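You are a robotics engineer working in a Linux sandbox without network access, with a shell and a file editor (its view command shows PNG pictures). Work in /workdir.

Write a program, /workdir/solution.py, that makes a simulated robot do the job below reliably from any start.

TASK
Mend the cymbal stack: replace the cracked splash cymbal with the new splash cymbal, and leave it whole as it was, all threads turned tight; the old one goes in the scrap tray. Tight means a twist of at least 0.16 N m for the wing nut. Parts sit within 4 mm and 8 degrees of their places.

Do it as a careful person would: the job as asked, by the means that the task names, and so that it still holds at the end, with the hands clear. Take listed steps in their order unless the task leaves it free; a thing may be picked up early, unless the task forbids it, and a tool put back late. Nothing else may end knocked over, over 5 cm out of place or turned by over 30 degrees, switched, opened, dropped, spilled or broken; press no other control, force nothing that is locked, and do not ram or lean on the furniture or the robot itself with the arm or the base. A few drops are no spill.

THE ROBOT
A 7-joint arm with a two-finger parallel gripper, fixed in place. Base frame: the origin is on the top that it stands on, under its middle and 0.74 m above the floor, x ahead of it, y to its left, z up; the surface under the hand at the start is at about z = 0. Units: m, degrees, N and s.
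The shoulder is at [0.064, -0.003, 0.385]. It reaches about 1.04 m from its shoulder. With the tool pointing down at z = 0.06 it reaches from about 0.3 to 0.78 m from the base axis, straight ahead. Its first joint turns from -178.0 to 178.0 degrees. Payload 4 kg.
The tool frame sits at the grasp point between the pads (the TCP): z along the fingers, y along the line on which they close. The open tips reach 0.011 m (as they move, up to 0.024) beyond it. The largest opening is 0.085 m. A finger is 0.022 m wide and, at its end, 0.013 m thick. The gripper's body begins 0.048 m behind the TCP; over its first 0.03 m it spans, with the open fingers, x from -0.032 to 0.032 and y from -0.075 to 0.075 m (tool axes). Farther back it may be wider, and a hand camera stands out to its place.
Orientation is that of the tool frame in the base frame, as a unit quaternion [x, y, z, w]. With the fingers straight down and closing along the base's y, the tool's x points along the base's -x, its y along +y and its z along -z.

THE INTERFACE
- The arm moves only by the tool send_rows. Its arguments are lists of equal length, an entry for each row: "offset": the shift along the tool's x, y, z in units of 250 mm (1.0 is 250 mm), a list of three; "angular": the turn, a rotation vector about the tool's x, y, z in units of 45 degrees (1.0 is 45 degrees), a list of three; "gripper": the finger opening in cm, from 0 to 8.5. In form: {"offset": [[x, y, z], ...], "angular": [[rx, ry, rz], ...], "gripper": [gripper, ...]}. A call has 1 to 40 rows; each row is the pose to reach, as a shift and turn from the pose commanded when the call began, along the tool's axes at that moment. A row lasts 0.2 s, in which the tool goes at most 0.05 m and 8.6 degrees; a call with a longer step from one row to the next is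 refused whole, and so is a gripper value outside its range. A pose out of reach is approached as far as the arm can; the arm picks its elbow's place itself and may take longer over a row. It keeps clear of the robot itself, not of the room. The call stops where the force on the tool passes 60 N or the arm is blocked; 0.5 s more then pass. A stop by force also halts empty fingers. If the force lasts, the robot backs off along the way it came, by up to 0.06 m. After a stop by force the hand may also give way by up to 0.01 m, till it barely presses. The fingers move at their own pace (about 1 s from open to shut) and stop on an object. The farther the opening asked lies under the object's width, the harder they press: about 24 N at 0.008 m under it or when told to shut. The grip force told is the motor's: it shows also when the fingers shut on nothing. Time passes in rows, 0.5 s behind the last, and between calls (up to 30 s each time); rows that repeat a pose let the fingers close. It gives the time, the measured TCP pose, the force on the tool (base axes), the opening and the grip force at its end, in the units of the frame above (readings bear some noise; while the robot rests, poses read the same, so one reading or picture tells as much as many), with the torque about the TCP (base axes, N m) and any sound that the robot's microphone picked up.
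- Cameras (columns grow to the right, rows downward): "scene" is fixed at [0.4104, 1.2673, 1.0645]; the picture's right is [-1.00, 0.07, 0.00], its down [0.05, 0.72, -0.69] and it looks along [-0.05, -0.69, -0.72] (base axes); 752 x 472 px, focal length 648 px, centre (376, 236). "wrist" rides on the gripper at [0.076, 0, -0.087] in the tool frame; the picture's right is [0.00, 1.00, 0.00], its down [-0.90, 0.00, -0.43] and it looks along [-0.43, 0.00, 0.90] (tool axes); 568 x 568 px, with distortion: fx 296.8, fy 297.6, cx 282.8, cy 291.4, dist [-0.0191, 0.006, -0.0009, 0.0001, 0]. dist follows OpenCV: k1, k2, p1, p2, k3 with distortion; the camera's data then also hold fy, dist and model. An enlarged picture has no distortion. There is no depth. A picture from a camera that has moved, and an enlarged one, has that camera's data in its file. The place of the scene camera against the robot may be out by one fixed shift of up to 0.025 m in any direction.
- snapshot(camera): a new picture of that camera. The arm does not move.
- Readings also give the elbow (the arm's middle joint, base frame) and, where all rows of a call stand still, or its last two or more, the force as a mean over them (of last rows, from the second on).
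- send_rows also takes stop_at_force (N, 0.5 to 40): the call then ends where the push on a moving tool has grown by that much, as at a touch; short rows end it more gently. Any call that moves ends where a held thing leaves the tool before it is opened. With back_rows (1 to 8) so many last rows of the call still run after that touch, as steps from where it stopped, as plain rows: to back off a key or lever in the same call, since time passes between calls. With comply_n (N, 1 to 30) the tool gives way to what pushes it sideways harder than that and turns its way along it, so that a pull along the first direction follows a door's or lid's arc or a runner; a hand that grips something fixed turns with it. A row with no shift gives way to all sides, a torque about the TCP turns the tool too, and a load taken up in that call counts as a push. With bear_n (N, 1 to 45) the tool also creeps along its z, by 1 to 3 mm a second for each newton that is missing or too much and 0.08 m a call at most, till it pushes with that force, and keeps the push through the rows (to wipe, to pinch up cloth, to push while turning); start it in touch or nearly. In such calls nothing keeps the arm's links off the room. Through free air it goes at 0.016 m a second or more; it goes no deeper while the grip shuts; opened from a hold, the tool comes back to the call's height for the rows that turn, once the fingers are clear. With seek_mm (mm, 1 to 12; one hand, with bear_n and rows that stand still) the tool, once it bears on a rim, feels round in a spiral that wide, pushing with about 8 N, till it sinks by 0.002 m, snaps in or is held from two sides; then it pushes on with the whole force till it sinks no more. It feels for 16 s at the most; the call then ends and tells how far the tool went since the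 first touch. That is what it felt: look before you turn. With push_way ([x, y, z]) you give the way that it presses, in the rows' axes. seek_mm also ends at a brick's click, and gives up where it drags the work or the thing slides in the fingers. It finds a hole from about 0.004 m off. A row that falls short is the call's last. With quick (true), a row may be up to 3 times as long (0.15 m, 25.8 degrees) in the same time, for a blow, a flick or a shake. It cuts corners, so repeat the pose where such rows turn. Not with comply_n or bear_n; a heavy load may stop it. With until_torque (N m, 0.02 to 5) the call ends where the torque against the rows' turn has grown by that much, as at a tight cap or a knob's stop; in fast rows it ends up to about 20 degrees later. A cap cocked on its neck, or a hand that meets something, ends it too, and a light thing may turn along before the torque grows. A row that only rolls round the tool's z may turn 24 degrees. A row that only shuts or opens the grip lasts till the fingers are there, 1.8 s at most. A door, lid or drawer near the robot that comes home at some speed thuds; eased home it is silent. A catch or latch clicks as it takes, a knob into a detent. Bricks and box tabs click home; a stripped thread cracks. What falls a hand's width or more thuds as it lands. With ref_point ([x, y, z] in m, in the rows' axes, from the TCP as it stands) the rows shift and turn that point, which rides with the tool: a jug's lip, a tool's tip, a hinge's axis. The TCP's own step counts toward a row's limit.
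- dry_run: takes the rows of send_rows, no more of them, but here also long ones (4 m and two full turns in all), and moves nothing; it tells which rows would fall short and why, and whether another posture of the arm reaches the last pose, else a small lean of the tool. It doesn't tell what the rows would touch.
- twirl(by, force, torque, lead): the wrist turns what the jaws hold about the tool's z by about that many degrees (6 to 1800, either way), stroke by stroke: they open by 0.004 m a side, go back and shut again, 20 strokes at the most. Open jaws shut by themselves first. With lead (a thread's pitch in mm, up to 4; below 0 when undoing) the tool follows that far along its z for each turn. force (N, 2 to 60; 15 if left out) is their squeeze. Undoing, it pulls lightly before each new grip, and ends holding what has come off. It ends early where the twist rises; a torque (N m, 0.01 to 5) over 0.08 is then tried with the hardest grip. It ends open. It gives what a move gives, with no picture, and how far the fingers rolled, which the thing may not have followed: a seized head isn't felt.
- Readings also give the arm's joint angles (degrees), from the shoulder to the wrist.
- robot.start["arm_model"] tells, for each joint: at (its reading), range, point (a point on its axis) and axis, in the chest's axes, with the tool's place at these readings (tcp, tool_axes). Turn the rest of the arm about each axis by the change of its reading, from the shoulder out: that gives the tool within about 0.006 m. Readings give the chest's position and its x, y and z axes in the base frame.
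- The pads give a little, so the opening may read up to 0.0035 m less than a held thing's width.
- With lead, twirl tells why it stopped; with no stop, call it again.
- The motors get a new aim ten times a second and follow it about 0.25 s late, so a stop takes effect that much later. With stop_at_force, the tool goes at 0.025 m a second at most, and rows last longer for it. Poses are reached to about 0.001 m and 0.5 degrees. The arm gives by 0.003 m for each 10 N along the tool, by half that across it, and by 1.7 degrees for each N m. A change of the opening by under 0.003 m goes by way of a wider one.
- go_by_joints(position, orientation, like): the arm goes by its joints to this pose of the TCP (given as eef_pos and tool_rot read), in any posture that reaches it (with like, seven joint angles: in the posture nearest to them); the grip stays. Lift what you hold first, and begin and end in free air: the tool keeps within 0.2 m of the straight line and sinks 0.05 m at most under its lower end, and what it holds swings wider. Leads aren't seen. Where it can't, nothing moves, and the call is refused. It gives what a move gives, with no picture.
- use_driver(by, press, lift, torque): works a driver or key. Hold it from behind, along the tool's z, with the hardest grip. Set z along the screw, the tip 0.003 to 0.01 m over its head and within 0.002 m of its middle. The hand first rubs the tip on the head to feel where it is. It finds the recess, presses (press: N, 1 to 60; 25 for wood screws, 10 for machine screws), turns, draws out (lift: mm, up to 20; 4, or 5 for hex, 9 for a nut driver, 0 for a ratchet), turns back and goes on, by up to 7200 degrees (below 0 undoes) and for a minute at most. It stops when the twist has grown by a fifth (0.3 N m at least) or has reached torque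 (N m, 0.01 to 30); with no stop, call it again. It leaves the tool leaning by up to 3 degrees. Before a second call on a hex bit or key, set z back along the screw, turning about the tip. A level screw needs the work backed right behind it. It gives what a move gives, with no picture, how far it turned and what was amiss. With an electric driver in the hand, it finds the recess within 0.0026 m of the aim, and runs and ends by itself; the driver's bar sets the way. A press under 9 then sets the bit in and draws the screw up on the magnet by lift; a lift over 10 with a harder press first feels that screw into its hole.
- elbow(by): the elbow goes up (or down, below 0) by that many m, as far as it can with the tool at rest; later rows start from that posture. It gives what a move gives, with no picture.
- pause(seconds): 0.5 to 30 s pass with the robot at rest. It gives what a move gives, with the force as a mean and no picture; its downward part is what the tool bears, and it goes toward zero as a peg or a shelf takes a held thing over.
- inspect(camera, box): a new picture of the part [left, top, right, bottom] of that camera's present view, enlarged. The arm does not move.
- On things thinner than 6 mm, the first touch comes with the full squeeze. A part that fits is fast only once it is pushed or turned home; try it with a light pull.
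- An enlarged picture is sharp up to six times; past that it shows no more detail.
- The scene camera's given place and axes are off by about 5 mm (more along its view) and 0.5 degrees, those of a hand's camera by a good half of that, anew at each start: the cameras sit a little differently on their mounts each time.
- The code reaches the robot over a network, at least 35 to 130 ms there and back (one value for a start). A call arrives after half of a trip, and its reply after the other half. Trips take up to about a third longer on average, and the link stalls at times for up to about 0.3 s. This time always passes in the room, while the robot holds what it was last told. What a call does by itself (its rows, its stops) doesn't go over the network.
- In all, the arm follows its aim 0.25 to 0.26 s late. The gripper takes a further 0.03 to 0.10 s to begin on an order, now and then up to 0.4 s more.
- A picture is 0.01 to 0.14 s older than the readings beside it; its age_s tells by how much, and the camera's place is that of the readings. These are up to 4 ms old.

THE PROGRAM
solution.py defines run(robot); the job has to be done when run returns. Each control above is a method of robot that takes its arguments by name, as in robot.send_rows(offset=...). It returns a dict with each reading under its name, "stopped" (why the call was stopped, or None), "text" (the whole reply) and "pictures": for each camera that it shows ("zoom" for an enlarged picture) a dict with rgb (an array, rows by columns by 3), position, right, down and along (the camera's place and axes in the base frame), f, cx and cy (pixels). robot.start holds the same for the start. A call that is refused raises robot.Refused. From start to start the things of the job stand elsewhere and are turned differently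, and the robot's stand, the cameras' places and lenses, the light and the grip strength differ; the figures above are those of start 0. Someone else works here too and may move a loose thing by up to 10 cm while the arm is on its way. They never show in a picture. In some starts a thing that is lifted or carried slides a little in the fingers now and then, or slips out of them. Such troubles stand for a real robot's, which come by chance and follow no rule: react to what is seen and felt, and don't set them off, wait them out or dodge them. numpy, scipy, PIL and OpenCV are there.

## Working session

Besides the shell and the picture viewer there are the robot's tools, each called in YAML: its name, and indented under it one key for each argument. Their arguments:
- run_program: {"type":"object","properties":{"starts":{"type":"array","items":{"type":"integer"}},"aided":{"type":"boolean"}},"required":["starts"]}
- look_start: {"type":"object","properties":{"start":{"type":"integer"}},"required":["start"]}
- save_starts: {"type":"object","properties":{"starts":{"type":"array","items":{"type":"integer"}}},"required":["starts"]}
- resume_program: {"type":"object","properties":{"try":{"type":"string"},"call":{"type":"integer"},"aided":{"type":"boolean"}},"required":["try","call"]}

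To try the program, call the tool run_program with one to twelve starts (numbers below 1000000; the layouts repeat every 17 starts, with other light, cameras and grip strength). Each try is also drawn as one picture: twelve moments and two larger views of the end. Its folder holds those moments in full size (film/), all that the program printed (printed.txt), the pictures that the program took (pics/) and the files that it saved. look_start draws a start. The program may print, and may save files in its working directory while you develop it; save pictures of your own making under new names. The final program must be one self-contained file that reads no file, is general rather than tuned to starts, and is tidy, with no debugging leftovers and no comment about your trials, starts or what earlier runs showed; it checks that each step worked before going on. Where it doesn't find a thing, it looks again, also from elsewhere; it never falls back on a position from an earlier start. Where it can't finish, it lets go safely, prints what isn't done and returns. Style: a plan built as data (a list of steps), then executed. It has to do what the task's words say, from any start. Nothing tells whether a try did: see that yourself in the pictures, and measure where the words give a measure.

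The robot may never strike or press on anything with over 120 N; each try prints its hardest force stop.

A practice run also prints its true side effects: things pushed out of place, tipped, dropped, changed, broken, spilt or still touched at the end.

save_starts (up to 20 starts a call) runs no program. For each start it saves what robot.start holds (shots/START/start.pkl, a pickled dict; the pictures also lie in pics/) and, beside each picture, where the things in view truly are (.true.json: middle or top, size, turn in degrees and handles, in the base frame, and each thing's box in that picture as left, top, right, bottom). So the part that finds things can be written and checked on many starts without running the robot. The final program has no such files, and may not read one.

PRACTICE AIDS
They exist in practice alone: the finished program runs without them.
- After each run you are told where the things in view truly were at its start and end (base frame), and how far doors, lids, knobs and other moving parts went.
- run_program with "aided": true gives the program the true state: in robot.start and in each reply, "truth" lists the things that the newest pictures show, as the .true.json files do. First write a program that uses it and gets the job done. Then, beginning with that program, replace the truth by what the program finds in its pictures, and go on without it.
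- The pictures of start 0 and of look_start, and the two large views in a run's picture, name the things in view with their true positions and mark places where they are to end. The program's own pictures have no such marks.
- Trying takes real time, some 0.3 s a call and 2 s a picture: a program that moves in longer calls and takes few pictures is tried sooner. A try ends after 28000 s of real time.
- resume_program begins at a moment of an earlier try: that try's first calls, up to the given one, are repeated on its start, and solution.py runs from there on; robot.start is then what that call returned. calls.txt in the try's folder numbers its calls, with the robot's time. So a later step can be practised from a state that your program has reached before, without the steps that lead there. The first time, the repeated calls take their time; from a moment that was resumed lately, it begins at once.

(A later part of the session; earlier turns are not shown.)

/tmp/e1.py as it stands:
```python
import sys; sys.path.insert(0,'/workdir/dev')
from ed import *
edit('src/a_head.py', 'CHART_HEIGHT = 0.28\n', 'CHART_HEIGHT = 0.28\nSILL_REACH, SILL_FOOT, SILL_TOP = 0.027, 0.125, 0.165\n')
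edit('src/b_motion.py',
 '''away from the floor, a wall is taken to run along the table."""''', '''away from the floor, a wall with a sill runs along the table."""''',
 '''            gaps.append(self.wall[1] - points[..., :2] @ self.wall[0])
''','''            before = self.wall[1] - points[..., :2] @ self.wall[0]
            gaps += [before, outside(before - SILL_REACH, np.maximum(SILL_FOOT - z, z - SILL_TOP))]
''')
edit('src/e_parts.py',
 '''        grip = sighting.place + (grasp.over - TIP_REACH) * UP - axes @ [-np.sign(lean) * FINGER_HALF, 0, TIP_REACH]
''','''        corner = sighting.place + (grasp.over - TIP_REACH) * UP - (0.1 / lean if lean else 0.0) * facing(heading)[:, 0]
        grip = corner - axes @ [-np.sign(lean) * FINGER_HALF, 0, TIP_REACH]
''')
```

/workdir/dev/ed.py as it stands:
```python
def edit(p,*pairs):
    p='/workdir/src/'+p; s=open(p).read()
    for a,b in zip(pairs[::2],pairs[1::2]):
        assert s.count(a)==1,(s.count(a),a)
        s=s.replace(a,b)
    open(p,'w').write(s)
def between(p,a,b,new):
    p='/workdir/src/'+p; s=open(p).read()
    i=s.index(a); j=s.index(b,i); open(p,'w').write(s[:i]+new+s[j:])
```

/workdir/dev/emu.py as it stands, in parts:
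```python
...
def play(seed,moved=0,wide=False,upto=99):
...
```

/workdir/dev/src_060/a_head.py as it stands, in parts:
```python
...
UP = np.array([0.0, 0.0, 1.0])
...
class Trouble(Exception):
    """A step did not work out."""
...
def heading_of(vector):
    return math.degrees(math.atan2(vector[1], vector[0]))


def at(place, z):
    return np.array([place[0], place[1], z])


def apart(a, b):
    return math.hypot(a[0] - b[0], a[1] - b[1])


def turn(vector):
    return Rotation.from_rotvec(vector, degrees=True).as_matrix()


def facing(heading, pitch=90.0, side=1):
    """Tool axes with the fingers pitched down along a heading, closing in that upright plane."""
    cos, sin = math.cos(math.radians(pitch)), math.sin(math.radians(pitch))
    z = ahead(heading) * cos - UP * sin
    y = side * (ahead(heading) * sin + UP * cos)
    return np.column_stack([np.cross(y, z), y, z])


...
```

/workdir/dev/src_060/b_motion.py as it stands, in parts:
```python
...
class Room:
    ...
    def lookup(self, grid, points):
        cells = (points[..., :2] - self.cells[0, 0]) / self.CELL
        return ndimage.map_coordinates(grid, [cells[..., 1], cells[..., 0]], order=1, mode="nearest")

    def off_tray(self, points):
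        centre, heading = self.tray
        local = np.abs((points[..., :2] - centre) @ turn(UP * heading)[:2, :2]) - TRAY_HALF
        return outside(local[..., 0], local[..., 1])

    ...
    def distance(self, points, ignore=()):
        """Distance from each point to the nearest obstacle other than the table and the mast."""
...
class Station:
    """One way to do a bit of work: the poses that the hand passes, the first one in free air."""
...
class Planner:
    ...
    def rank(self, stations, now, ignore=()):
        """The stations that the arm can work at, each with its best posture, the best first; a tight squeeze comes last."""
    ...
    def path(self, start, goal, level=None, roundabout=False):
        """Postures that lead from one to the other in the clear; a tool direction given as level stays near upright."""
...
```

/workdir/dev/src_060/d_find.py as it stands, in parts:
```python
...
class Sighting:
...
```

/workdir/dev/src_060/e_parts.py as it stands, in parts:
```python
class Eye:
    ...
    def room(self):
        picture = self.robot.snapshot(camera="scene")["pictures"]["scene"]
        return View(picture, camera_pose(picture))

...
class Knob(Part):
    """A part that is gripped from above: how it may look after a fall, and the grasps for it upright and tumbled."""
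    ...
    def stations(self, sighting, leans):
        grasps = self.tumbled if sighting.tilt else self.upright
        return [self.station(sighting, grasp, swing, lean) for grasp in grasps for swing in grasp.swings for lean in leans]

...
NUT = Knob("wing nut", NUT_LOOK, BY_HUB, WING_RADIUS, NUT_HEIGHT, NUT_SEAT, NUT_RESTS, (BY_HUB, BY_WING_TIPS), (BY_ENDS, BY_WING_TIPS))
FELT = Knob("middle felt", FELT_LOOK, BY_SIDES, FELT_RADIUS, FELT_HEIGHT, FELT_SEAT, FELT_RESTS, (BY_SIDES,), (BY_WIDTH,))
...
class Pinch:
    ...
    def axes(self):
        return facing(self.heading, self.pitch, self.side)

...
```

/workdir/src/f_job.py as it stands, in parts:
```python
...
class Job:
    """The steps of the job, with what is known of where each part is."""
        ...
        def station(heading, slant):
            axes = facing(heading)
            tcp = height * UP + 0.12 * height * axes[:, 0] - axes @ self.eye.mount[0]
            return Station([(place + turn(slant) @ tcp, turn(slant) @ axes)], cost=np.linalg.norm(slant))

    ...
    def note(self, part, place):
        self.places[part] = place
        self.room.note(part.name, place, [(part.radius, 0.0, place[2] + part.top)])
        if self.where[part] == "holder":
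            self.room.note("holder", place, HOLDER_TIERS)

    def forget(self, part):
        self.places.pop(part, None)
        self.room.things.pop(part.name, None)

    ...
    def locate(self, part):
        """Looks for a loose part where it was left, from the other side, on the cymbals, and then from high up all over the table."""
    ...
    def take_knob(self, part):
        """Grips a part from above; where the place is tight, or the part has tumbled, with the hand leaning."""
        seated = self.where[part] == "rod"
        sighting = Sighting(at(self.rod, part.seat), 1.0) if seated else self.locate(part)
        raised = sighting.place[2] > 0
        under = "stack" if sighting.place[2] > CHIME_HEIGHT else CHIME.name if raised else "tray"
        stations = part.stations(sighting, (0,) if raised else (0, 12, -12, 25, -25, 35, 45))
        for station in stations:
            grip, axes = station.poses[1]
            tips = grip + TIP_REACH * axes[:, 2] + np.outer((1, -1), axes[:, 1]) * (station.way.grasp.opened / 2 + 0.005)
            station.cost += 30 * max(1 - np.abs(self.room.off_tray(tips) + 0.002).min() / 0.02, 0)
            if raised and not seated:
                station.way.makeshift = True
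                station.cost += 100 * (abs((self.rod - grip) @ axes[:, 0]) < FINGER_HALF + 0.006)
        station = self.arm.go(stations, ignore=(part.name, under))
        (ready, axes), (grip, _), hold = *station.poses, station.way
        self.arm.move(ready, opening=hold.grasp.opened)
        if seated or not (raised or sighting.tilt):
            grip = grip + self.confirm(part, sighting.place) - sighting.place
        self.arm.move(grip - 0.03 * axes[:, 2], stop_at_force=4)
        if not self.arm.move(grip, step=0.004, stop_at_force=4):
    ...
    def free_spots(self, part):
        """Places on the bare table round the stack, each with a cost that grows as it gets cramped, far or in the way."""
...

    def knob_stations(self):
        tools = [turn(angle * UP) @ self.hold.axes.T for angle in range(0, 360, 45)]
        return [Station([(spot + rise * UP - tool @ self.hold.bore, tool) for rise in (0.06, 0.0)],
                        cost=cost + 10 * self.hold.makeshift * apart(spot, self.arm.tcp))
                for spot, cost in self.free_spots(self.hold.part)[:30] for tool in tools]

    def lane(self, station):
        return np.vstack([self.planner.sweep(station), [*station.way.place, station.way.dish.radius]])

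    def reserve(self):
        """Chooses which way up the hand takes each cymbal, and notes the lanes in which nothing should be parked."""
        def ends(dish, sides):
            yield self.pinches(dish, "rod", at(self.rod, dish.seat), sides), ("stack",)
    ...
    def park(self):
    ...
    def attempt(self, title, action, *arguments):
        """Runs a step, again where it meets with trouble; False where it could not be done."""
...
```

```bash
cd /workdir && sed -i "s#'src/#'#" /tmp/e1.py && cat >> /tmp/e1.py <<'EOF'
between('f_job.py','    def knob_stations(self):','    def lane(self',
'''    def knob_stations(self):
        """Ways to set the held part down where the hand has room to take it up again by its usual grasp."""
        hold, usual = self.hold, self.hold.part.grasp

        def poses(spot, tool):
            again = spot + usual.over * UP, facing(heading_of(tool[:, 1]) + hold.grasp.swings[0] - usual.swings[0])
            return [(spot + rise * UP - tool @ hold.bore, tool) for rise in (0.06, 0.0)] + [again] * hold.makeshift

        return [Station(poses(spot, turn(angle * UP) @ hold.axes.T), cost=cost + 10 * hold.makeshift * apart(spot, self.arm.tcp))
                for spot, cost in self.free_spots(hold.part)[:50] for angle in range(0, 360, 45)]

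''')
edit('f_job.py',
'''        seated = self.where[part] == "rod"
        sighting = Sighting(at(self.rod, part.seat), 1.0) if seated else self.locate(part)
''','''        seated, left = self.where[part] == "rod", self.places.get(part)
        sighting = Sighting(at(self.rod, part.seat), 1.0) if seated else self.locate(part)
        as_left = self.where[part] == "table" and apart(left, sighting.place) < 0.012 and not sighting.tilt
''',
'''            station.cost += 30 * max(1 - np.abs(self.room.off_tray(tips) + 0.002).min() / 0.02, 0)
''','''            station.cost += 30 * max(1 - np.abs(self.room.off_tray(tips) + 0.002).min() / 0.02, 0)
            station.cost += 25 * (as_left and station.way.makeshift)
''')
EOF
python3 /tmp/e1.py && cat > dev/t50.py <<'EOF'
import sys; sys.path.insert(0,'/workdir/dev')
from emu import *
seed=int(sys.argv[1]); job=play(seed,0,len(sys.argv)>3,upto=5)
leans=eval(sys.argv[2]); part=FELT; job.forget(part)
print('rows v, cols u from -0.35')
for v in np.arange(0.335,-0.17,-0.02):
    row=''
    for u in np.arange(-0.35,0.16,0.025):
        p=job.W((u,v))
        if min(job.room.lookup(job.room.table_margin,p[None])[0],job.room.distance(at(p,0.01)[None])[0])<0.017: row+='   .   '; continue
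        r=job.planner.rank(part.stations(Sighting(p,1.0),leans),job.arm.joints,(part.name,'tray'))
        if not r: row+='   X   '; continue
        A=r[0].poses[0][1]; row+=' %3.0f/%-2.0f'%(min(r[0].cost,999),np.degrees(np.arccos(-A[2,2])))
    print('%.3f'%v,row,flush=True)
EOF
cd dev && (timeout 500 python3 t50.py 1 "(0,12,-12,25,-25,35,45)" > /tmp/a.txt & timeout 500 python3 t50.py 1 "(0,12,-12,25,-25,35,-35,45,55,65)" > /tmp/b.txt; wait; cat /tmp/a.txt; head -8 /tmp/b.txt)
```

```text
1 ok 5 b0.53,-0.03 y135 n0.23,0.00 t-0.25,0.10 c0.25,0.25 48s  | unscrew:1 park:1 [-7,18]|dish:0 park:5 [-14,-11]|knob:1 park:4 [12,-12]|dish:1 scrap:0|dish:1 stack:2
rows v, cols u from -0.35
0.335    X      X      .      .      .      .      .    167/45 167/45 168/45 168/45 168/45 167/45 167/45 199/45   .      .      .      .      .      .   
0.315   25/45  25/45   .      .      .      .      .     22/45  23/45  23/45  23/45  23/45  22/45  23/45  25/45   .      .      .      .      .      .   
0.295   22/45  21/35  20/35   .      .      .      .     16/25  16/25  16/25  16/25  16/25  16/25  16/25  16/25   .      .      .      .      .      .   
0.275   20/35  18/35  17/35  12/25   .      .     11/12  11/12  11/12  11/12  11/12  11/12  11/12  11/12  15/25   .      .      .      .      .      .   
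0.255   17/35  16/35  13/25  11/25  11/25   7/12   7/12   7/12   5/0    5/0    5/0    5/0    5/0    8/12  14/25   .      .      .      .      .      .   
0.235   16/35  16/35  11/25  11/25   9/12   6/12   6/12   2/0    2/0    2/0    3/0    4/0    3/0    8/12  14/25   .      .      .      .      .      .   
0.215    .      .      .      .      .      .      .      .      .      2/0    4/0    .      5/0    8/12  14/25   .      .      .      .      .      .   
0.195    .      .      .      .      .      .      .      .      .      3/0    .      .      .      9/12  14/25   .      .      .      .      .      .   
0.175    .      .      .      .      .      .      .      .      .      3/0    .      .      .      5/0   14/25   .      .      .      .      .      .   
0.155    .      .      .      .      .      .      .      .      .      2/0    .      .      .      4/0   14/25   .      .      .      .      .      .   
0.135    .      .      .      .      .      .      .      .      .      1/0    4/0    .      5/0    5/0   11/12  79/12 162/45 128/45 157/35  23/45  23/45
0.115    .      .      .      .      .      .      .      .      .      1/0    2/0    4/0    6/0    6/0    6/0  108/35 186/0  112/45  16/25  15/25  15/25
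0.095    .      .      .      .      .      .      .      .      .      2/0    5/0    6/0    .      .      .      .      .     23/35  17/25  11/12  11/12
0.075    .      .      .      .      .      .      .      .      .      3/0    6/0    .      .      .      .      .      .      .      7/0    4/0    4/0 
0.055    .      .      .      .      .      .      .      .      .      4/0    .      .      .      .      .      .      .      .      .      5/0    4/0 
0.035    .      .      .      .      .      .      .      .      .      6/0    .      .      .      .      .      .      .      .      .      7/0    3/0 
0.015    .      .      .      .      .      .      .      .      .      6/0    .      .      .      .      .      .      .      .      .      7/0    4/0 
-0.005    .      .      .      .      .      .      .      .      .      6/0    .      .      .      .      .      .      .      .      .      6/0    5/0 
-0.025    .      .      6/12   5/12   5/12   0/0    1/0    2/0    3/0    6/0    .      .      .      .      .      .      .      .      .      7/0    4/0 
-0.045    .      .      .      5/12   5/12   1/0    3/0    .      .      .     10/12   .      .      .      .      .      .      .      .      6/0    3/0 
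-0.065    .      .      .      5/12   5/12   2/0    5/0    .      .      .      .      .      .      .      .      .      .      .      7/0    4/0    3/0 
-0.085    .      .      .      .      .      3/0    .      .      .      .      .      .      .      .      .      .      .      7/0    6/0    3/0    2/0 
-0.105    .      .      .      .      .      .      .      .      .      .      .      .      7/0    9/12   9/12   9/12   7/0    6/0    4/0    2/0    1/0 
-0.125    .      .      .      .      .      .      .      .      .      .      .      .      5/0    6/0    6/0    7/0    5/0    3/0    2/0    1/0    1/0 
-0.145    .      .      .      .      .      .      .      .      .      .      .      4/0    3/0    3/0    3/0    3/0    2/0    2/0    1/0    1/0    1/0 
-0.165    .      .      .      .      .      .      .      .      .      .      .      .      .      .      .      .      .      .      .      .      .   
1 ok 5 b0.53,-0.03 y135 n0.23,0.00 t-0.25,0.10 c0.25,0.25 49s  | unscrew:1 park:1 [-7,18]|dish:0 park:5 [-14,-11]|knob:1 park:4 [12,-12]|dish:1 scrap:0|dish:1 stack:2
rows v, cols u from -0.35
0.335   81/55  80/55   .      .      .      .      .     23/55  26/55  24/55  24/55  26/55  93/55 167/45 176/55   .      .      .      .      .      .   
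0.315   23/55  20/35   .      .      .      .      .     13/35  12/35  12/35  12/35  12/35  12/35  12/35  14/35   .      .      .      .      .      .   
0.295   22/45  12/35  11/35   .      .      .      .      9/35  10/35  11/35  10/35  11/35  11/35  11/35  12/35   .      .      .      .      .      .   
0.275   13/35  10/35  10/35   9/35   .      .      9/35   9/35  10/35  10/35   9/35  11/35  10/35  11/12  12/35   .      .      .      .      .      .   
0.255   10/35   9/35   9/35   9/35   9/35   7/12   7/12   7/12   5/0    5/0    5/0    5/0    5/0    8/12  12/35   .      .      .      .      .      .   
0.235   10/35   9/35   9/35   9/35   9/12   6/12   6/12   2/0    2/0    2/0    3/0    4/0    3/0    8/12  12/35   .      .      .      .      .      .   
```

```bash
cd /workdir && cat dev/mk.py dev/build.sh; ls dev/x*.py; cat dev/x4.py | head -40; sed -n 215,230p runs/060_start112/calls.txt
```

```text
# mk.py RUN STEP-substring TESTFILE : builds a resumable test program
import sys,pickle,zlib,base64,glob
S=pickle.load(open('/workdir/runs/'+sys.argv[1]+'/states.pkl','rb'))
k=[k for k in S if sys.argv[2] in k][0]
src=''.join(open(f).read() for f in sorted(glob.glob('/workdir/src/[a-y]_*.py')))+open('/workdir/dev/probe.py').read()
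src+='\nSTATE=%r\n'%base64.b64encode(zlib.compress(pickle.dumps((S[k],S['grids'],S['start'])),9))+open('/workdir/dev/'+sys.argv[3]).read()+'\n'+'\n'.join(sys.argv[4:])+'\n'
open('/workdir/solution.py','w').write(src); compile(src,'s','exec'); print(k,'call',S[k]['n'],len(src))
#!/bin/bash
cd /workdir
if [ "$1" = final ]; then cat src/[a-y]_*.py > solution.py; else cat src/[a-y]_*.py dev/probe.py > solution.py; fi
python3 -m pyflakes solution.py 2>/dev/null; python3 -c "import ast;ast.parse(open('solution.py').read())"; wc -l solution.py
dev/x1.py
dev/x2.py
dev/x3.py
dev/x4.py
dev/x5.py
dev/x6.py
dev/x7.py
dev/x8.py
dev/x9.py
def tru(spy, key):
    return [t for t in (spy.last.get('truth') or []) if key in t['name']]
def test(job, spy):
    arm = job.arm; spy.rnd = np.random.default_rng(SEED); key = 'nut' if PART is NUT else 'felt'
    _loc = Job.locate
    def loc(self, part):
        s = _loc(self, part); t = sorted(tru(spy, key), key=lambda t: apart(t['centre'], s.place))
        print(f'  seen t{s.tilt:.0f} s{s.score:.2f} r{apart(s.place, self.rod)*1e3:.0f}', t and f"true t{t[0]['tilt']} z{t[0]['centre'][2]} off {apart(t[0]['centre'], s.place)*1e3:.0f}")
        return s
    Job.locate = loc
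    _rec = Job.recover
    def rec(self):
        b = self.bore(); _rec(self); self.look_down(at(b, 0), 0.45)
        print(f'drop at r{apart(b, job.rod)*1e3:.0f} z{b[2]*1e3:.0f}:', self.where[PART], [f"r{apart(t['centre'], job.rod)*1e3:.0f} z{t['centre'][2]*1e3:.0f} t{t['tilt']}" for t in tru(spy, key) if t['centre'][2] < 0.09 or abs(t['centre'][2] - 0.101) > 0.001 or t['tilt']])
        if STOP and any(t['centre'][2] > 0.03 and apart(t['centre'], job.rod) > 0.004 for t in tru(spy, key)):
            for h in (0, 120): self.look_down(at(job.rod, 0.13), 0.22, 0.085, headings=range(h, h + 120, 30))
            raise SystemError('on the stack')
    Job.recover = rec
    def get(self):
        if self.hold is None: self.take_knob(PART)
        if self.hold.makeshift: self.park(); raise Trouble('anew')
    def carry(self):
        if self.hold is None: get(self); self.park()
        else: self.park()
    for i in range(N):
        if not job.attempt('take', get): return
        arm.go([Station([(at(job.rod, 0.19 + PART.grasp.over), facing(h))]) for h in range(0, 360, 30)])
        spy.inject = lambda who, name, kw: name == 'go_by_joints'
        if not job.attempt('park', carry): return
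215 473.9 s go_by_joints
216 475.1 s send_rows
217 475.2 s inspect
218 476.7 s send_rows
219 478.9 s send_rows
220 480.4 s send_rows
221 482.2 s send_rows
222 487.2 s go_by_joints
223 489.6 s send_rows
224 492.3 s send_rows
225 493.7 s send_rows
226 494.9 s send_rows
227 499.6 s go_by_joints
228 499.7 s inspect
229 503.3 s go_by_joints
230 504.1 s send_rows
```

```bash
cd /workdir && sed -n 1,200p dev/probe.py | cut -c1-200
```

```text
# ---- development probe ----
import pickle as _pk, json as _json, sys as _sys, time as _time, traceback as _tb
_run = run
class _Spy:
    def __init__(s, robot):
        s._r = robot; s.start = robot.start; s.Refused = robot.Refused; s.n = 0; s.f = open('trace.txt', 'w'); s.meta = []; s.t = 0; s.truth = {}; s.gos = []; s.last = robot.start; s.inject = None; s.
    def __getattr__(s, name):
        fn = getattr(s._r, name)
        def call(**kw):
            fr = _sys._getframe(1); who = []; job = None
            while fr:
                if fr.f_code.co_name not in ('send', 'call', 'run', '<listcomp>', '<genexpr>', 'bring', 'travel', 'att', 'test') and fr.f_globals is globals(): who.append(fr.f_code.co_name)
                if isinstance(fr.f_locals.get('self'), Job): job = fr.f_locals['self']
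                fr = fr.f_back
            who = '>'.join(who[::-1])
            if s.inject and job is not None and job.hold is not None and s.inject(who, name, kw):
                s.inject = None; arm = job.arm; rnd = s.rnd
                way = np.array(kw['position']) - arm.place if name == 'go_by_joints' else arm.axes @ np.array(kw['offset'][-1]) * 0.25
                L = np.linalg.norm(way); step = min(0.035, L / 4) if name == 'go_by_joints' else min(L / len(kw['offset']), 0.005 if 'stop_at_force' in kw else 1)
                k = int(rnd.integers(0, max(1, min(35, int(L / max(step, 1e-4)) - 3)))); g0 = arm.opening * 100; g1 = min(8.5, arm.gap * 100 + 1.5)
                offs = [(arm.axes.T @ (way / max(L, 1e-6) * min(L, step * (i + 1))) / 0.25).tolist() for i in range(k + 4)]
                s.f.write(f'   INJECT {who} after {k} rows of {step*1e3:.0f} mm\n')
                o = s._r.send_rows(offset=offs, angular=[[0, 0, 0]] * (k + 4), gripper=[g0] * k + [g1] * 4); s.n += 1
                o = s._r.send_rows(offset=[[0, 0, 0]] * 3, angular=[[0, 0, 0]] * 3, gripper=[g1, g0, g0]); o = dict(o, stopped='the held thing left the tool')
                name_ = name; fn_ = lambda o=o, **kw: o
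            else: fn_ = fn
            try: o = fn_(**kw)
            except s.Refused as e:
                s.f.write(f'REFUSED {who} {name} {e}\n'); s.f.flush(); raise
            s.n += 1; o0 = o
            if 'time' not in o: o = dict(s.last, pictures=o.get('pictures'), truth=o.get('truth'), text='')
            s.last = o; s.t = o['time']
            R = Rotation.from_quat(o['tool_rot']).as_matrix()
            ex = [l[:110] for l in o['text'].split('\n') if l and not l.startswith(('time', 'eef_pos', 'tool_rot', 'ft_force', 'torque', 'finger_gap', 'gripper_force', 'joint angles', 'elbow', 'chest'
            F = o.get('mean force', o['ft_force'])
            line = f"{s.n} {o['time']:.0f} {who} {np.round(np.array(o['eef_pos'])*1e3,1).tolist()} h{heading_of(R[:,1]):.0f} F{np.round(F,1).tolist()} T{o['torque'][2]} g{o['finger_gap']*1e3:.1f}/{o['
            if name == 'go_by_joints': line += f" q{np.round(o['joint angles']).astype(int).tolist()} dq{np.abs(np.array(o['joint angles'])-kw['like']).max():.0f}"
            if o.get('pictures') and name in ('snapshot', 'inspect'):
                pic = list(o['pictures'].values())[0]
                tr = o.get('truth') or []
                s.meta.append(dict(n=s.n, who=who, cam=list(o['pictures'])[0], tcp=o['eef_pos'], rot=o['tool_rot'], gap=o['finger_gap'], truth=tr, f=pic['f'], cx=pic['cx'],
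                                   mount=[m.tolist() for m in job.eye.mount] if job and hasattr(job, 'eye') else None, rod=None if job is None or getattr(job, 'rod', None) is None else job.rod.tolist(
                                   hold=None if job is None or getattr(job, 'hold', None) is None else [job.hold.part.name, job.hold.bore.tolist(), job.hold.axes.tolist(), job.hold.side]))
                _json.dump(s.meta, open('meta.json', 'w'))
                line += ' PIC' + str(len(s.meta) - 1) + ' ' + ' '.join(f"{t['name'].split()[-1 if 'spl' not in t['name'] else 0]}{np.round(np.array(t.get('centre',t.get('top')))*1e3).astype(int).tolis
            s.f.write(line + ' ' + ' | '.join(ex) + '\n'); s.f.flush()
            return o0
        return call
def run(robot):
    spy = _Spy(robot)
    _spot = Look.spot
    def spot(self, *a, **k):
        r = _spot(self, *a, **k); spy.f.write('   spot ' + (f'r{self.rims[0][0]*1e3:.0f}' if hasattr(self, 'rims') else f't{self.tilt:.0f}/{self.roll:.0f}') + f' {np.round(r.place*1e3,1).tolist()} {r.
    Look.spot = spot
    _go = Arm.go
    def go(self, *a, **k):
        room = self.planner.room
        if room.cells is not None and not hasattr(spy, 'mapped'):
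            spy.mapped = 1; _pk.dump(dict(cells=room.cells[0, 0], table_margin=room.table_margin.astype('f4'), tall_distance=room.tall_distance.astype('f4'), unseen=room.unseen.astype('f4'), start={k:
        spy.gos.append(dict(n=spy.n, things=dict(room.things), tray=room.tray, wall=room.wall, load=self.planner.load, joints=self.joints, stations=[(x.poses, x.cost) for x in a[0]], k=k, a=a[1:])); _
        t = _time.process_time(); r = _go(self, *a, **k); spy.f.write(f'   go cost {r.cost:.1f} of {len(a[0])} cpu {_time.process_time()-t:.1f}\n'); return r
    Arm.go = go
    _sh = Job.sight_hold
    def sh(self):
        b = self.hold.bore.copy(); r = _sh(self); spy.f.write(f'   sight {self.hold.part.name} ' + ('' if r else 'None') + str(np.round((self.hold.bore - b) * 1e3, 1).tolist()) + '\n'); return r
    Job.sight_hold = sh
    _init = Trouble.__init__
    def init(self, *a): _init(self, *a); spy.f.write(f'   TROUBLE {a}\n')
    Trouble.__init__ = init
    _att = Job.attempt
    def att(self, title, *a):
        if self.hold is None and self.rod is not None and self.room.cells is not None:
            spy.states[title] = dict(n=spy.n, where={k.name: v for k, v in self.where.items()}, places={k.name: v for k, v in self.places.items()}, lanes={k.name: v for k, v in self.lanes.items()},
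                                     sides={k.name: v for k, v in self.sides.items()}, rod=self.rod, things=dict(self.room.things), tray=self.room.tray, wall=self.room.wall, mount=self.eye.mount,
                                     arm=(self.arm.place, self.arm.axes, self.arm.opening))
            spy.states['grids'] = dict(cell0=self.room.cells[150, 150], table=np.packbits(self.room.table_margin > 0), tall=np.packbits(self.room.tall_distance == 0), unseen=(self.room.unseen * 25).ro
            spy.states['start'] = {k: (v if k != 'pictures' else {'wrist': {a: b for a, b in v['wrist'].items() if a != 'rgb'}}) for k, v in spy.start.items() if k not in ('truth',)}
            _pk.dump(spy.states, open('states.pkl', 'wb'))
        return _att(self, title, *a)
    Job.attempt = att
    spy.states = {}
    try:
        if 'STATE' in globals():
            import zlib, base64
            st, gr, start = _pk.loads(zlib.decompress(base64.b64decode(STATE)))
            start['pictures']['wrist']['rgb'] = np.zeros((568, 568, 3), 'u1'); spy.start = start
            job = Job(spy); job.arm.read(robot.start if 'eef_pos' in robot.start else spy.pause(seconds=0.5)); job.arm.read(spy.pause(seconds=0.5)); job.arm.place, job.arm.axes, job.arm.opening = st['
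            P = {p.name: p for p in globals().values() if isinstance(p, Part)}
            for k in ('where', 'places', 'lanes', 'sides'): getattr(job, k).update({P[a]: b for a, b in st[k].items()})
            job.rod, job.eye.mount = st['rod'], st['mount']; r = job.room; r.things, r.tray, r.wall = st['things'], st['tray'], st['wall']
            un = lambda m: np.unpackbits(m)[:gr['shape'][0] * gr['shape'][1]].reshape(gr['shape']) > 0
            r.cells = grid(gr['cell0'], 0.75, Room.CELL); r.table_margin = ndimage.distance_transform_edt(un(gr['table'])) * Room.CELL
            r.tall_distance = ndimage.distance_transform_edt(~un(gr['tall'])) * Room.CELL if un(gr['tall']).any() else np.ones(gr['shape']); r.unseen = gr['unseen'] / 25
            r.table_top = cv2.fillConvexPoly(np.zeros(gr['shape'], np.float32), cv2.convexHull(np.argwhere(un(gr['table']))[:, ::-1].astype(np.int32)), 1.0); job.note_stack()
            test(job, spy)
        else: _run(spy)
    except Exception: print(_tb.format_exc()[-900:]); spy.f.write(_tb.format_exc())
    spy.f.close()
```

```bash
cd /workdir && cat > dev/x10.py <<'EOF'
def test(job, spy):
    arm = job.arm; R = turn(UP * YAW); W = lambda u, v: at(job.rod, 0) + R @ [u, v, 0]
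    loc = lambda p: np.round(((at(p, 0) - at(job.rod, 0)) @ R)[:2] * 1e3).astype(int).tolist()
    key = 'nut' if PART is NUT else 'felt'
    def get(self):
        if self.hold is None:
            self.take_knob(PART)
            print('  took lean %.0f' % np.degrees(np.arccos(-arm.tool[2, 2])), self.hold.grasp.opened, 'gap %.1f' % (arm.gap * 1e3), self.hold.makeshift)
        if self.hold.makeshift:
            self.park(); print('  parked', loc(self.places[PART])); raise Trouble('anew')
    for u, v in SPOTS:
        if job.hold is not None: job.attempt('park', Job.park)
        home = job.places[PART]
        _st = Knob.stations
        Knob.stations = lambda self, s, leans: _st(self, s, (45,))
        ok = job.attempt('lean', lambda s: s.hold or s.take_knob(PART)); Knob.stations = _st
        if not ok: return
        _fs = Job.free_spots; Job.free_spots = lambda s, p: [(W(u, v), 0.0)]; job.hold.makeshift = False
        ok = job.attempt('place', Job.park); Job.free_spots = _fs
        if not ok: continue
        print('placed', u, v)
        job.note(PART, W(u, v - 0.07))
        if not job.attempt('get', get): return
EOF
python3 dev/mk.py 060_start112 "put the middle felt back" x10.py "PART=FELT; YAW=90; SPOTS=[(-0.15,0.303),(-0.1,0.315),(-0.05,0.29),(-0.17,0.275)]"
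```

```text
put the middle felt back call 179 134628
```

resume_program:
  try: "060_start112"
  call: 179
  aided: true

```text
start 112: the program ran to its end; ended at 651 s after 123 calls; force stops 0; side effects: none; picture: runs/061_start112/film.png
truly, at the start (base frame, m): cymbal stand middle [0.12, 0.47, 0.075], turned 90.0 degrees; new splash cymbal middle [0.124, 0.703, 0.074], turned 74.0 degrees; cup chime middle [0.12, 0.47, 0.131], turned 90.0 degrees; cymbal felt middle [0.12, 0.47, 0.129], turned 90.0 degrees; wing nut middle [0.12, 0.47, 0.147], turned 90.0 degrees; cracked splash cymbal middle [0.12, 0.47, 0.101], turned 90.0 degrees; scrap tray top [0.03, 0.24, 0.004], turned 90.0 degrees; cymbal holder middle [0.124, 0.703, 0.046], turned 74.0 degrees; scrap tray middle [0.03, 0.24, 0.013], turned 90.0 degrees
truly, at the end (base frame, m): cymbal stand middle [0.12, 0.47, 0.075], turned 90.0 degrees; cymbal felt middle [0.12, 0.47, 0.101], turned 92.0 degrees; new splash cymbal middle [0.121, 0.469, 0.101], turned 73.0 degrees; cymbal felt middle [0.221, 0.595, 0.006], turned 76.0 degrees; cup chime middle [0.226, 0.294, 0.01], turned 105.0 degrees; cymbal felt middle [0.224, 0.295, 0.008], turned 105.0 degrees; wing nut middle [-0.054, 0.444, 0.012], turned -113.0 degrees; cracked splash cymbal middle [0.032, 0.247, 0.013], turned 145.0 degrees; scrap tray top [0.03, 0.24, 0.004], turned 90.0 degrees; cymbal holder middle [0.124, 0.703, 0.046], turned 74.0 degrees; scrap tray middle [0.03, 0.24, 0.013], turned 90.0 degrees; cymbal leaflet middle [-0.105, 0.768, 0.133], turned 97.0 degrees
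lean: the middle felt may no longer be where it was
placed -0.15 0.303
  took lean 45 0.052 gap 37.4 True
  parked [75, -125]
get: anew
  took lean 0 0.052 gap 37.9 False
placed -0.1 0.315
  took lean 45 0.052 gap 36.4 True
  parked [126, -100]
get: anew
  took lean 0 0.052 gap 37.9 False
park: the part left the fingers
Traceback (most recent call last):
  File "solution.py", line 2010, in run
    test(job, spy)
    ~~~~^^^^^^^^^^
  File "solution.py", line 2027, in test
    if job.hold is not None: job.attempt('park', Job.park)
                             ~~~~~~~~~~~^^^^^^^^^^^^^^^^^^
  File "solution.py", line 1994, in att
    return _att(self, title, *a)
  File "solution.py", line 1861, in attempt
    action(self, *arguments)
    ~~~~~~^^^^^^^^^^^^^^^^^^
  File "solution.py", line 1483, in park
    part, grasp = self.hold.part, self.hold.grasp
                  ^^^^^^^^^^^^^^
AttributeError: 'NoneType' object has no attribute 'part'
```

```bash
cd /workdir && tail -32 runs/061_start112/trace.txt | head -20 | sed -E 's/, /,/g' | cut -c1-250; grep -h "take_knob>shut_on" runs/0[456]*/trace.txt | grep -oE " g3[0-9]\.[0-9]/[0-9]+" | awk -F'[g/]' '{k=sprintf("%.1f",int($2*2)/2); n[k]++; s[k]+=$3} END{for(k in n) print k,n[k],s[k]/n[k]}' | sort -n
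```

```text
112 637 attempt>get>take_knob>settle>shift>move [220.1,596.2,25.1] h90 F[-0.6,0.7,-1.2] T0.02 g52.2/0 
113 638 attempt>get>take_knob>settle>shift>move [221.2,595.4,24.6] h90 F[0.2,-0.9,0.0] T0.0 g52.2/0 
114 639 attempt>get>take_knob>settle>shift>move [220.5,594.7,26.0] h90 F[-0.1,0.7,0.1] T-0.01 g52.2/0 
115 640 attempt>get>take_knob>settle>shift>move [221.2,595.5,24.9] h90 F[0.7,-0.2,-0.5] T0.01 g52.2/0 
116 640 attempt>get>take_knob>settle>shift>move [220.6,594.5,24.6] h90 F[0.0,-1.0,-0.4] T0.01 g52.2/0 
117 642 attempt>get>take_knob>shut_on>grip>move [220.5,594.7,24.9] h90 F[0.0,0.2,0.2] T-0.01 g37.9/34 
118 645 attempt>get>take_knob>move [220.0,595.5,99.9] h90 F[-0.2,-0.2,-0.7] T0.0 g37.9/34 
119 647 attempt>park>go>go [220.4,594.7,84.9] h90 F[-0.1,-0.1,0.3] T-0.01 g36.9/0 q[73,61,-4,67,4,52,103] dq4 
   go cost 5.6 of 400 cpu 1.0
120 648 attempt>park>sink>shift>move [220.3,594.9,72.0] h90 F[0.1,-0.7,0.4] T-0.01 g30.4/0 stopped in row 2: the held thing left the tool; the commanded pose is now the measured one
   TROUBLE ('the part left the fingers',)
121 649 attempt>recover>shift>move [219.3,595.3,111.4] h90 F[-0.2,-0.1,0.6] T0.03 g62.0/0 
122 651 attempt>recover>look_down>go>go [162.6,495.2,222.4] h120 F[-0.1,0.5,-0.2] T0.01 g62.0/0 q[66,39,-20,89,16,54,119] dq2 
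   go cost 0.2 of 60 cpu 0.1
123 651 attempt>recover>look_down>look [162.6,495.2,222.4] h120 F[-0.1,0.5,-0.2] T0.01 g62.0/0 PIC17 felt[120,470,101]/0 new[121,469,101]/0 chime[226,294,10]/0 felt[224,295,8]/0 nut[-54,444,12]/0 cracked[32,247,13]/0 
   spot r19 [119.4,469.0,109.0] 0.20 0.0
Traceback (most recent call last):
  File "solution.py",line 2010,in run
    test(job,spy)
    ~~~~^^^^^^^^^^
30.0 1 0
35.5 2 26
36.0 23 21.2174
36.5 12 26.4167
37.0 14 26.8571
37.5 34 30.2059
38.0 16 25.9375
```

```bash
cd /workdir && dev/build.sh && cd dev && (timeout 560 python3 emu.py 100-110 0.6 > /tmp/a.txt & timeout 560 python3 emu.py 110-120 0.6 > /tmp/b.txt; wait; cat /tmp/a.txt /tmp/b.txt | cut -c1-330)
```

```text
2013 solution.py
100 ok 5 b0.48,-0.03 y135 n0.20,-0.06 t-0.23,0.13 c0.31,0.24 39s  | unscrew:1 park:1 [-2,19]|dish:0 park:4 [-18,-7]|knob:1 park:5 [-9,16]|dish:1 scrap:1|dish:1 stack:2|moved[-3,14] knob:4 stack:0|moved[-14,-10] dish:0 stack:2|moved[-5,22] knob:2 set_nut_o:1
101 ok 5 b0.53,-0.03 y135 n0.23,0.01 t-0.26,0.15 c0.25,0.26 40s  | unscrew:1 park:1 [-7,18]|dish:0 park:4 [-16,-5]|knob:1 park:5 [12,-12]|dish:1 scrap:1|dish:1 stack:2|moved[20,-14] knob:1 stack:1|moved[-24,-2] dish:0 stack:2|knob:1 set_nut_o:1
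102 ok 4 b0.53,0.02 y-135 n0.23,-0.03 t-0.25,0.15 c0.28,0.24 50s  | unscrew:1 park:1 [-5,19]|dish:0 park:4 [-18,-7]|knob:1 park:4 [12,-12]|dish:4 scrap:0|dish:4 stack:3|moved[3,-14] knob:4 stack:0|moved[-22,-5] dish:0 stack:2|knob:0 set_nut_o:1
103 ok 11 b0.53,0.02 y135 n0.21,0.03 t-0.27,0.11 c0.26,0.26 53s  | unscrew:1 park:1 [-7,18]|dish:0 park:5 [-16,-9]|knob:1 park:4 [12,-12]|dish:1 scrap:1|dish:1 stack:2|moved[13,-8] knob:2 stack:1|dish:0 stack:2|moved[-1,25] knob:11 park:2 knob:2 set_nut_o:1
104 ok 22 b0.48,-0.03 y-135 n0.20,-0.05 t-0.26,0.13 c0.25,0.25 30s  | unscrew:1 park:1 [-7,18]|dish:1 park:4 [-18,-7]|knob:1 park:6 [-12,23]|dish:3 scrap:1|dish:3 stack:3|moved[-10,31] knob:22 park:11 knob:1 stack:0|moved[-14,-10] dish:0 stack:2|moved[-3,19] knob:7 park:1 knob:1 set_nut_o:1
105 ok 5 b0.53,-0.03 y180 n0.19,-0.00 t-0.25,0.13 c0.26,0.23 27s  | unscrew:1 park:1 [-5,17]|dish:0 park:4 [-15,-8]|knob:1 park:5 [-25,-5]|dish:1 scrap:1|dish:1 stack:2|moved[-28,-2] knob:5 park:5 knob:1 stack:1|dish:1 stack:2|moved[-10,17] knob:0 set_nut_o:1
106 ok 5 b0.53,-0.03 y-135 n0.19,-0.01 t-0.26,0.11 c0.31,0.22 51s  | unscrew:1 park:1 [-2,19]|dish:0 park:4 [-16,-9]|knob:1 park:2 [-9,16]|dish:2 scrap:0|dish:3 stack:3|moved[-12,13] knob:0 stack:0|moved[-12,-11] dish:0 stack:2|moved[-3,25] knob:5 set_nut_o:1
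107 ok 5 b0.53,-0.03 y180 n0.21,0.03 t-0.23,0.10 c0.26,0.22 55s  | unscrew:1 park:1 [-5,17]|dish:0 park:5 [-15,-8]|knob:1 park:4 [12,-10]|dish:1 scrap:1|dish:1 stack:2|moved[18,-7] knob:2 stack:1|dish:1 stack:2|knob:2 set_nut_o:1
108 ok 5 b0.53,-0.03 y180 n0.19,-0.02 t-0.23,0.12 c0.24,0.22 41s  | unscrew:1 park:3 [-8,15]|dish:0 park:4 [-15,-8]|knob:1 park:5 [-8,22]|dish:1 scrap:1|dish:1 stack:2|knob:3 stack:0|moved[-19,-5] dish:1 stack:2|knob:0 set_nut_o:1
109 ok 5 b0.53,-0.03 y-135 n0.23,-0.02 t-0.25,0.12 c0.27,0.23 48s  | unscrew:1 park:1 [-5,19]|dish:0 park:5 [-18,-7]|knob:1 park:4 [-9,12]|dish:2 scrap:1|dish:3 stack:2|moved[-2,13] knob:5 stack:0|dish:0 stack:2|knob:1 set_nut_o:1
110 ok 5 b0.53,-0.03 y135 n0.22,-0.00 t-0.24,0.10 c0.24,0.26 38s  | unscrew:1 park:2 [-7,18]|dish:0 park:5 [-14,-11]|knob:1 park:5 [12,-12]|dish:1 scrap:0|dish:1 stack:3|knob:1 stack:1|dish:0 stack:2|knob:4 set_nut_o:1
111 ok 19 b0.53,0.02 y135 n0.21,0.02 t-0.23,0.10 c0.29,0.22 43s  | unscrew:1 park:1 [-4,18]|dish:0 park:5 [-14,-11]|knob:1 park:4 [12,-12]|dish:1 scrap:1|dish:1 stack:2|knob:1 stack:1|moved[-17,-7] dish:0 stack:2|moved[3,16] knob:19 park:2 knob:0 set_nut_o:1
112 ok 16 b0.53,0.02 y135 n0.23,-0.06 t-0.26,0.11 c0.23,0.24 48s  | unscrew:1 park:1 [-9,19]|dish:0 park:4 [-16,-9]|knob:1 park:4 [-9,12]|dish:1 scrap:0|dish:1 stack:2|knob:1 stack:0|moved[-20,-5] dish:0 stack:2|moved[-6,26] knob:16 park:2 knob:0 set_nut_o:1
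113 ok 5 b0.53,0.02 y135 n0.19,0.01 t-0.27,0.09 c0.26,0.26 49s  | unscrew:1 park:1 [-7,18]|dish:0 park:5 [-16,-9]|knob:1 park:4 [-12,23]|dish:1 scrap:2|dish:1 stack:2|knob:1 stack:0|moved[-12,-10] dish:0 stack:2|moved[-8,14] knob:1 set_nut_o:1
114 ok 11 b0.53,-0.03 y180 n0.21,0.02 t-0.25,0.14 c0.27,0.25 30s  | unscrew:1 park:1 [-5,17]|dish:0 park:3 [-18,-5]|knob:1 park:4 [12,-10]|dish:1 scrap:1|dish:1 stack:2|moved[17,-11] knob:1 stack:1|moved[-14,-11] dish:0 stack:2|moved[-6,27] knob:11 park:2 knob:1 set_nut_o:1
115 ok 21 b0.53,-0.03 y-135 n0.19,-0.04 t-0.24,0.13 c0.26,0.22 27s  | unscrew:1 park:1 [-5,19]|dish:0 park:5 [-18,-7]|knob:1 park:6 [-9,12]|dish:2 scrap:1|dish:4 stack:2|moved[-5,11] knob:6 stack:0|moved[-13,-9] dish:0 stack:2|moved[0,20] knob:21 park:2 knob:0 set_nut_o:1
116 ok 6 b0.53,0.02 y-135 n0.24,0.05 t-0.25,0.11 c0.27,0.24 49s  | unscrew:1 park:1 [-5,19]|dish:0 park:4 [-16,-9]|knob:1 park:4 [12,-9]|dish:4 scrap:0|dish:2 stack:3|knob:3 stack:1|dish:1 stack:2|moved[-5,25] knob:6 set_nut_o:1
117 ok 5 b0.53,-0.03 y-135 n0.22,-0.02 t-0.26,0.10 c0.27,0.23 58s  | unscrew:1 park:1 [-7,18]|dish:0 park:5 [-16,-9]|knob:1 park:5 [-11,11]|dish:2 scrap:1|dish:3 stack:2|moved[-2,14] knob:4 stack:0|dish:0 stack:2|moved[-7,11] knob:5 set_nut_o:1
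118 ok 11 b0.53,-0.03 y135 n0.20,-0.04 t-0.23,0.12 c0.27,0.22 45s  | unscrew:1 park:1 [-5,19]|dish:0 park:5 [-18,-7]|knob:1 park:5 [9,-12]|dish:1 scrap:1|dish:1 stack:2|knob:2 stack:1|dish:0 stack:2|moved[-7,26] knob:11 park:1 knob:1 set_nut_o:1
119 ok 13 b0.53,-0.03 y-135 n0.23,-0.05 t-0.27,0.12 c0.29,0.22 50s  | unscrew:1 park:1 [-7,18]|dish:0 park:5 [-16,-5]|knob:1 park:4 [-12,23]|dish:2 scrap:1|dish:3 stack:2|moved[-15,28] knob:13 park:6 knob:4 stack:0|dish:0 stack:2|moved[-2,17] knob:1 set_nut_o:1
```

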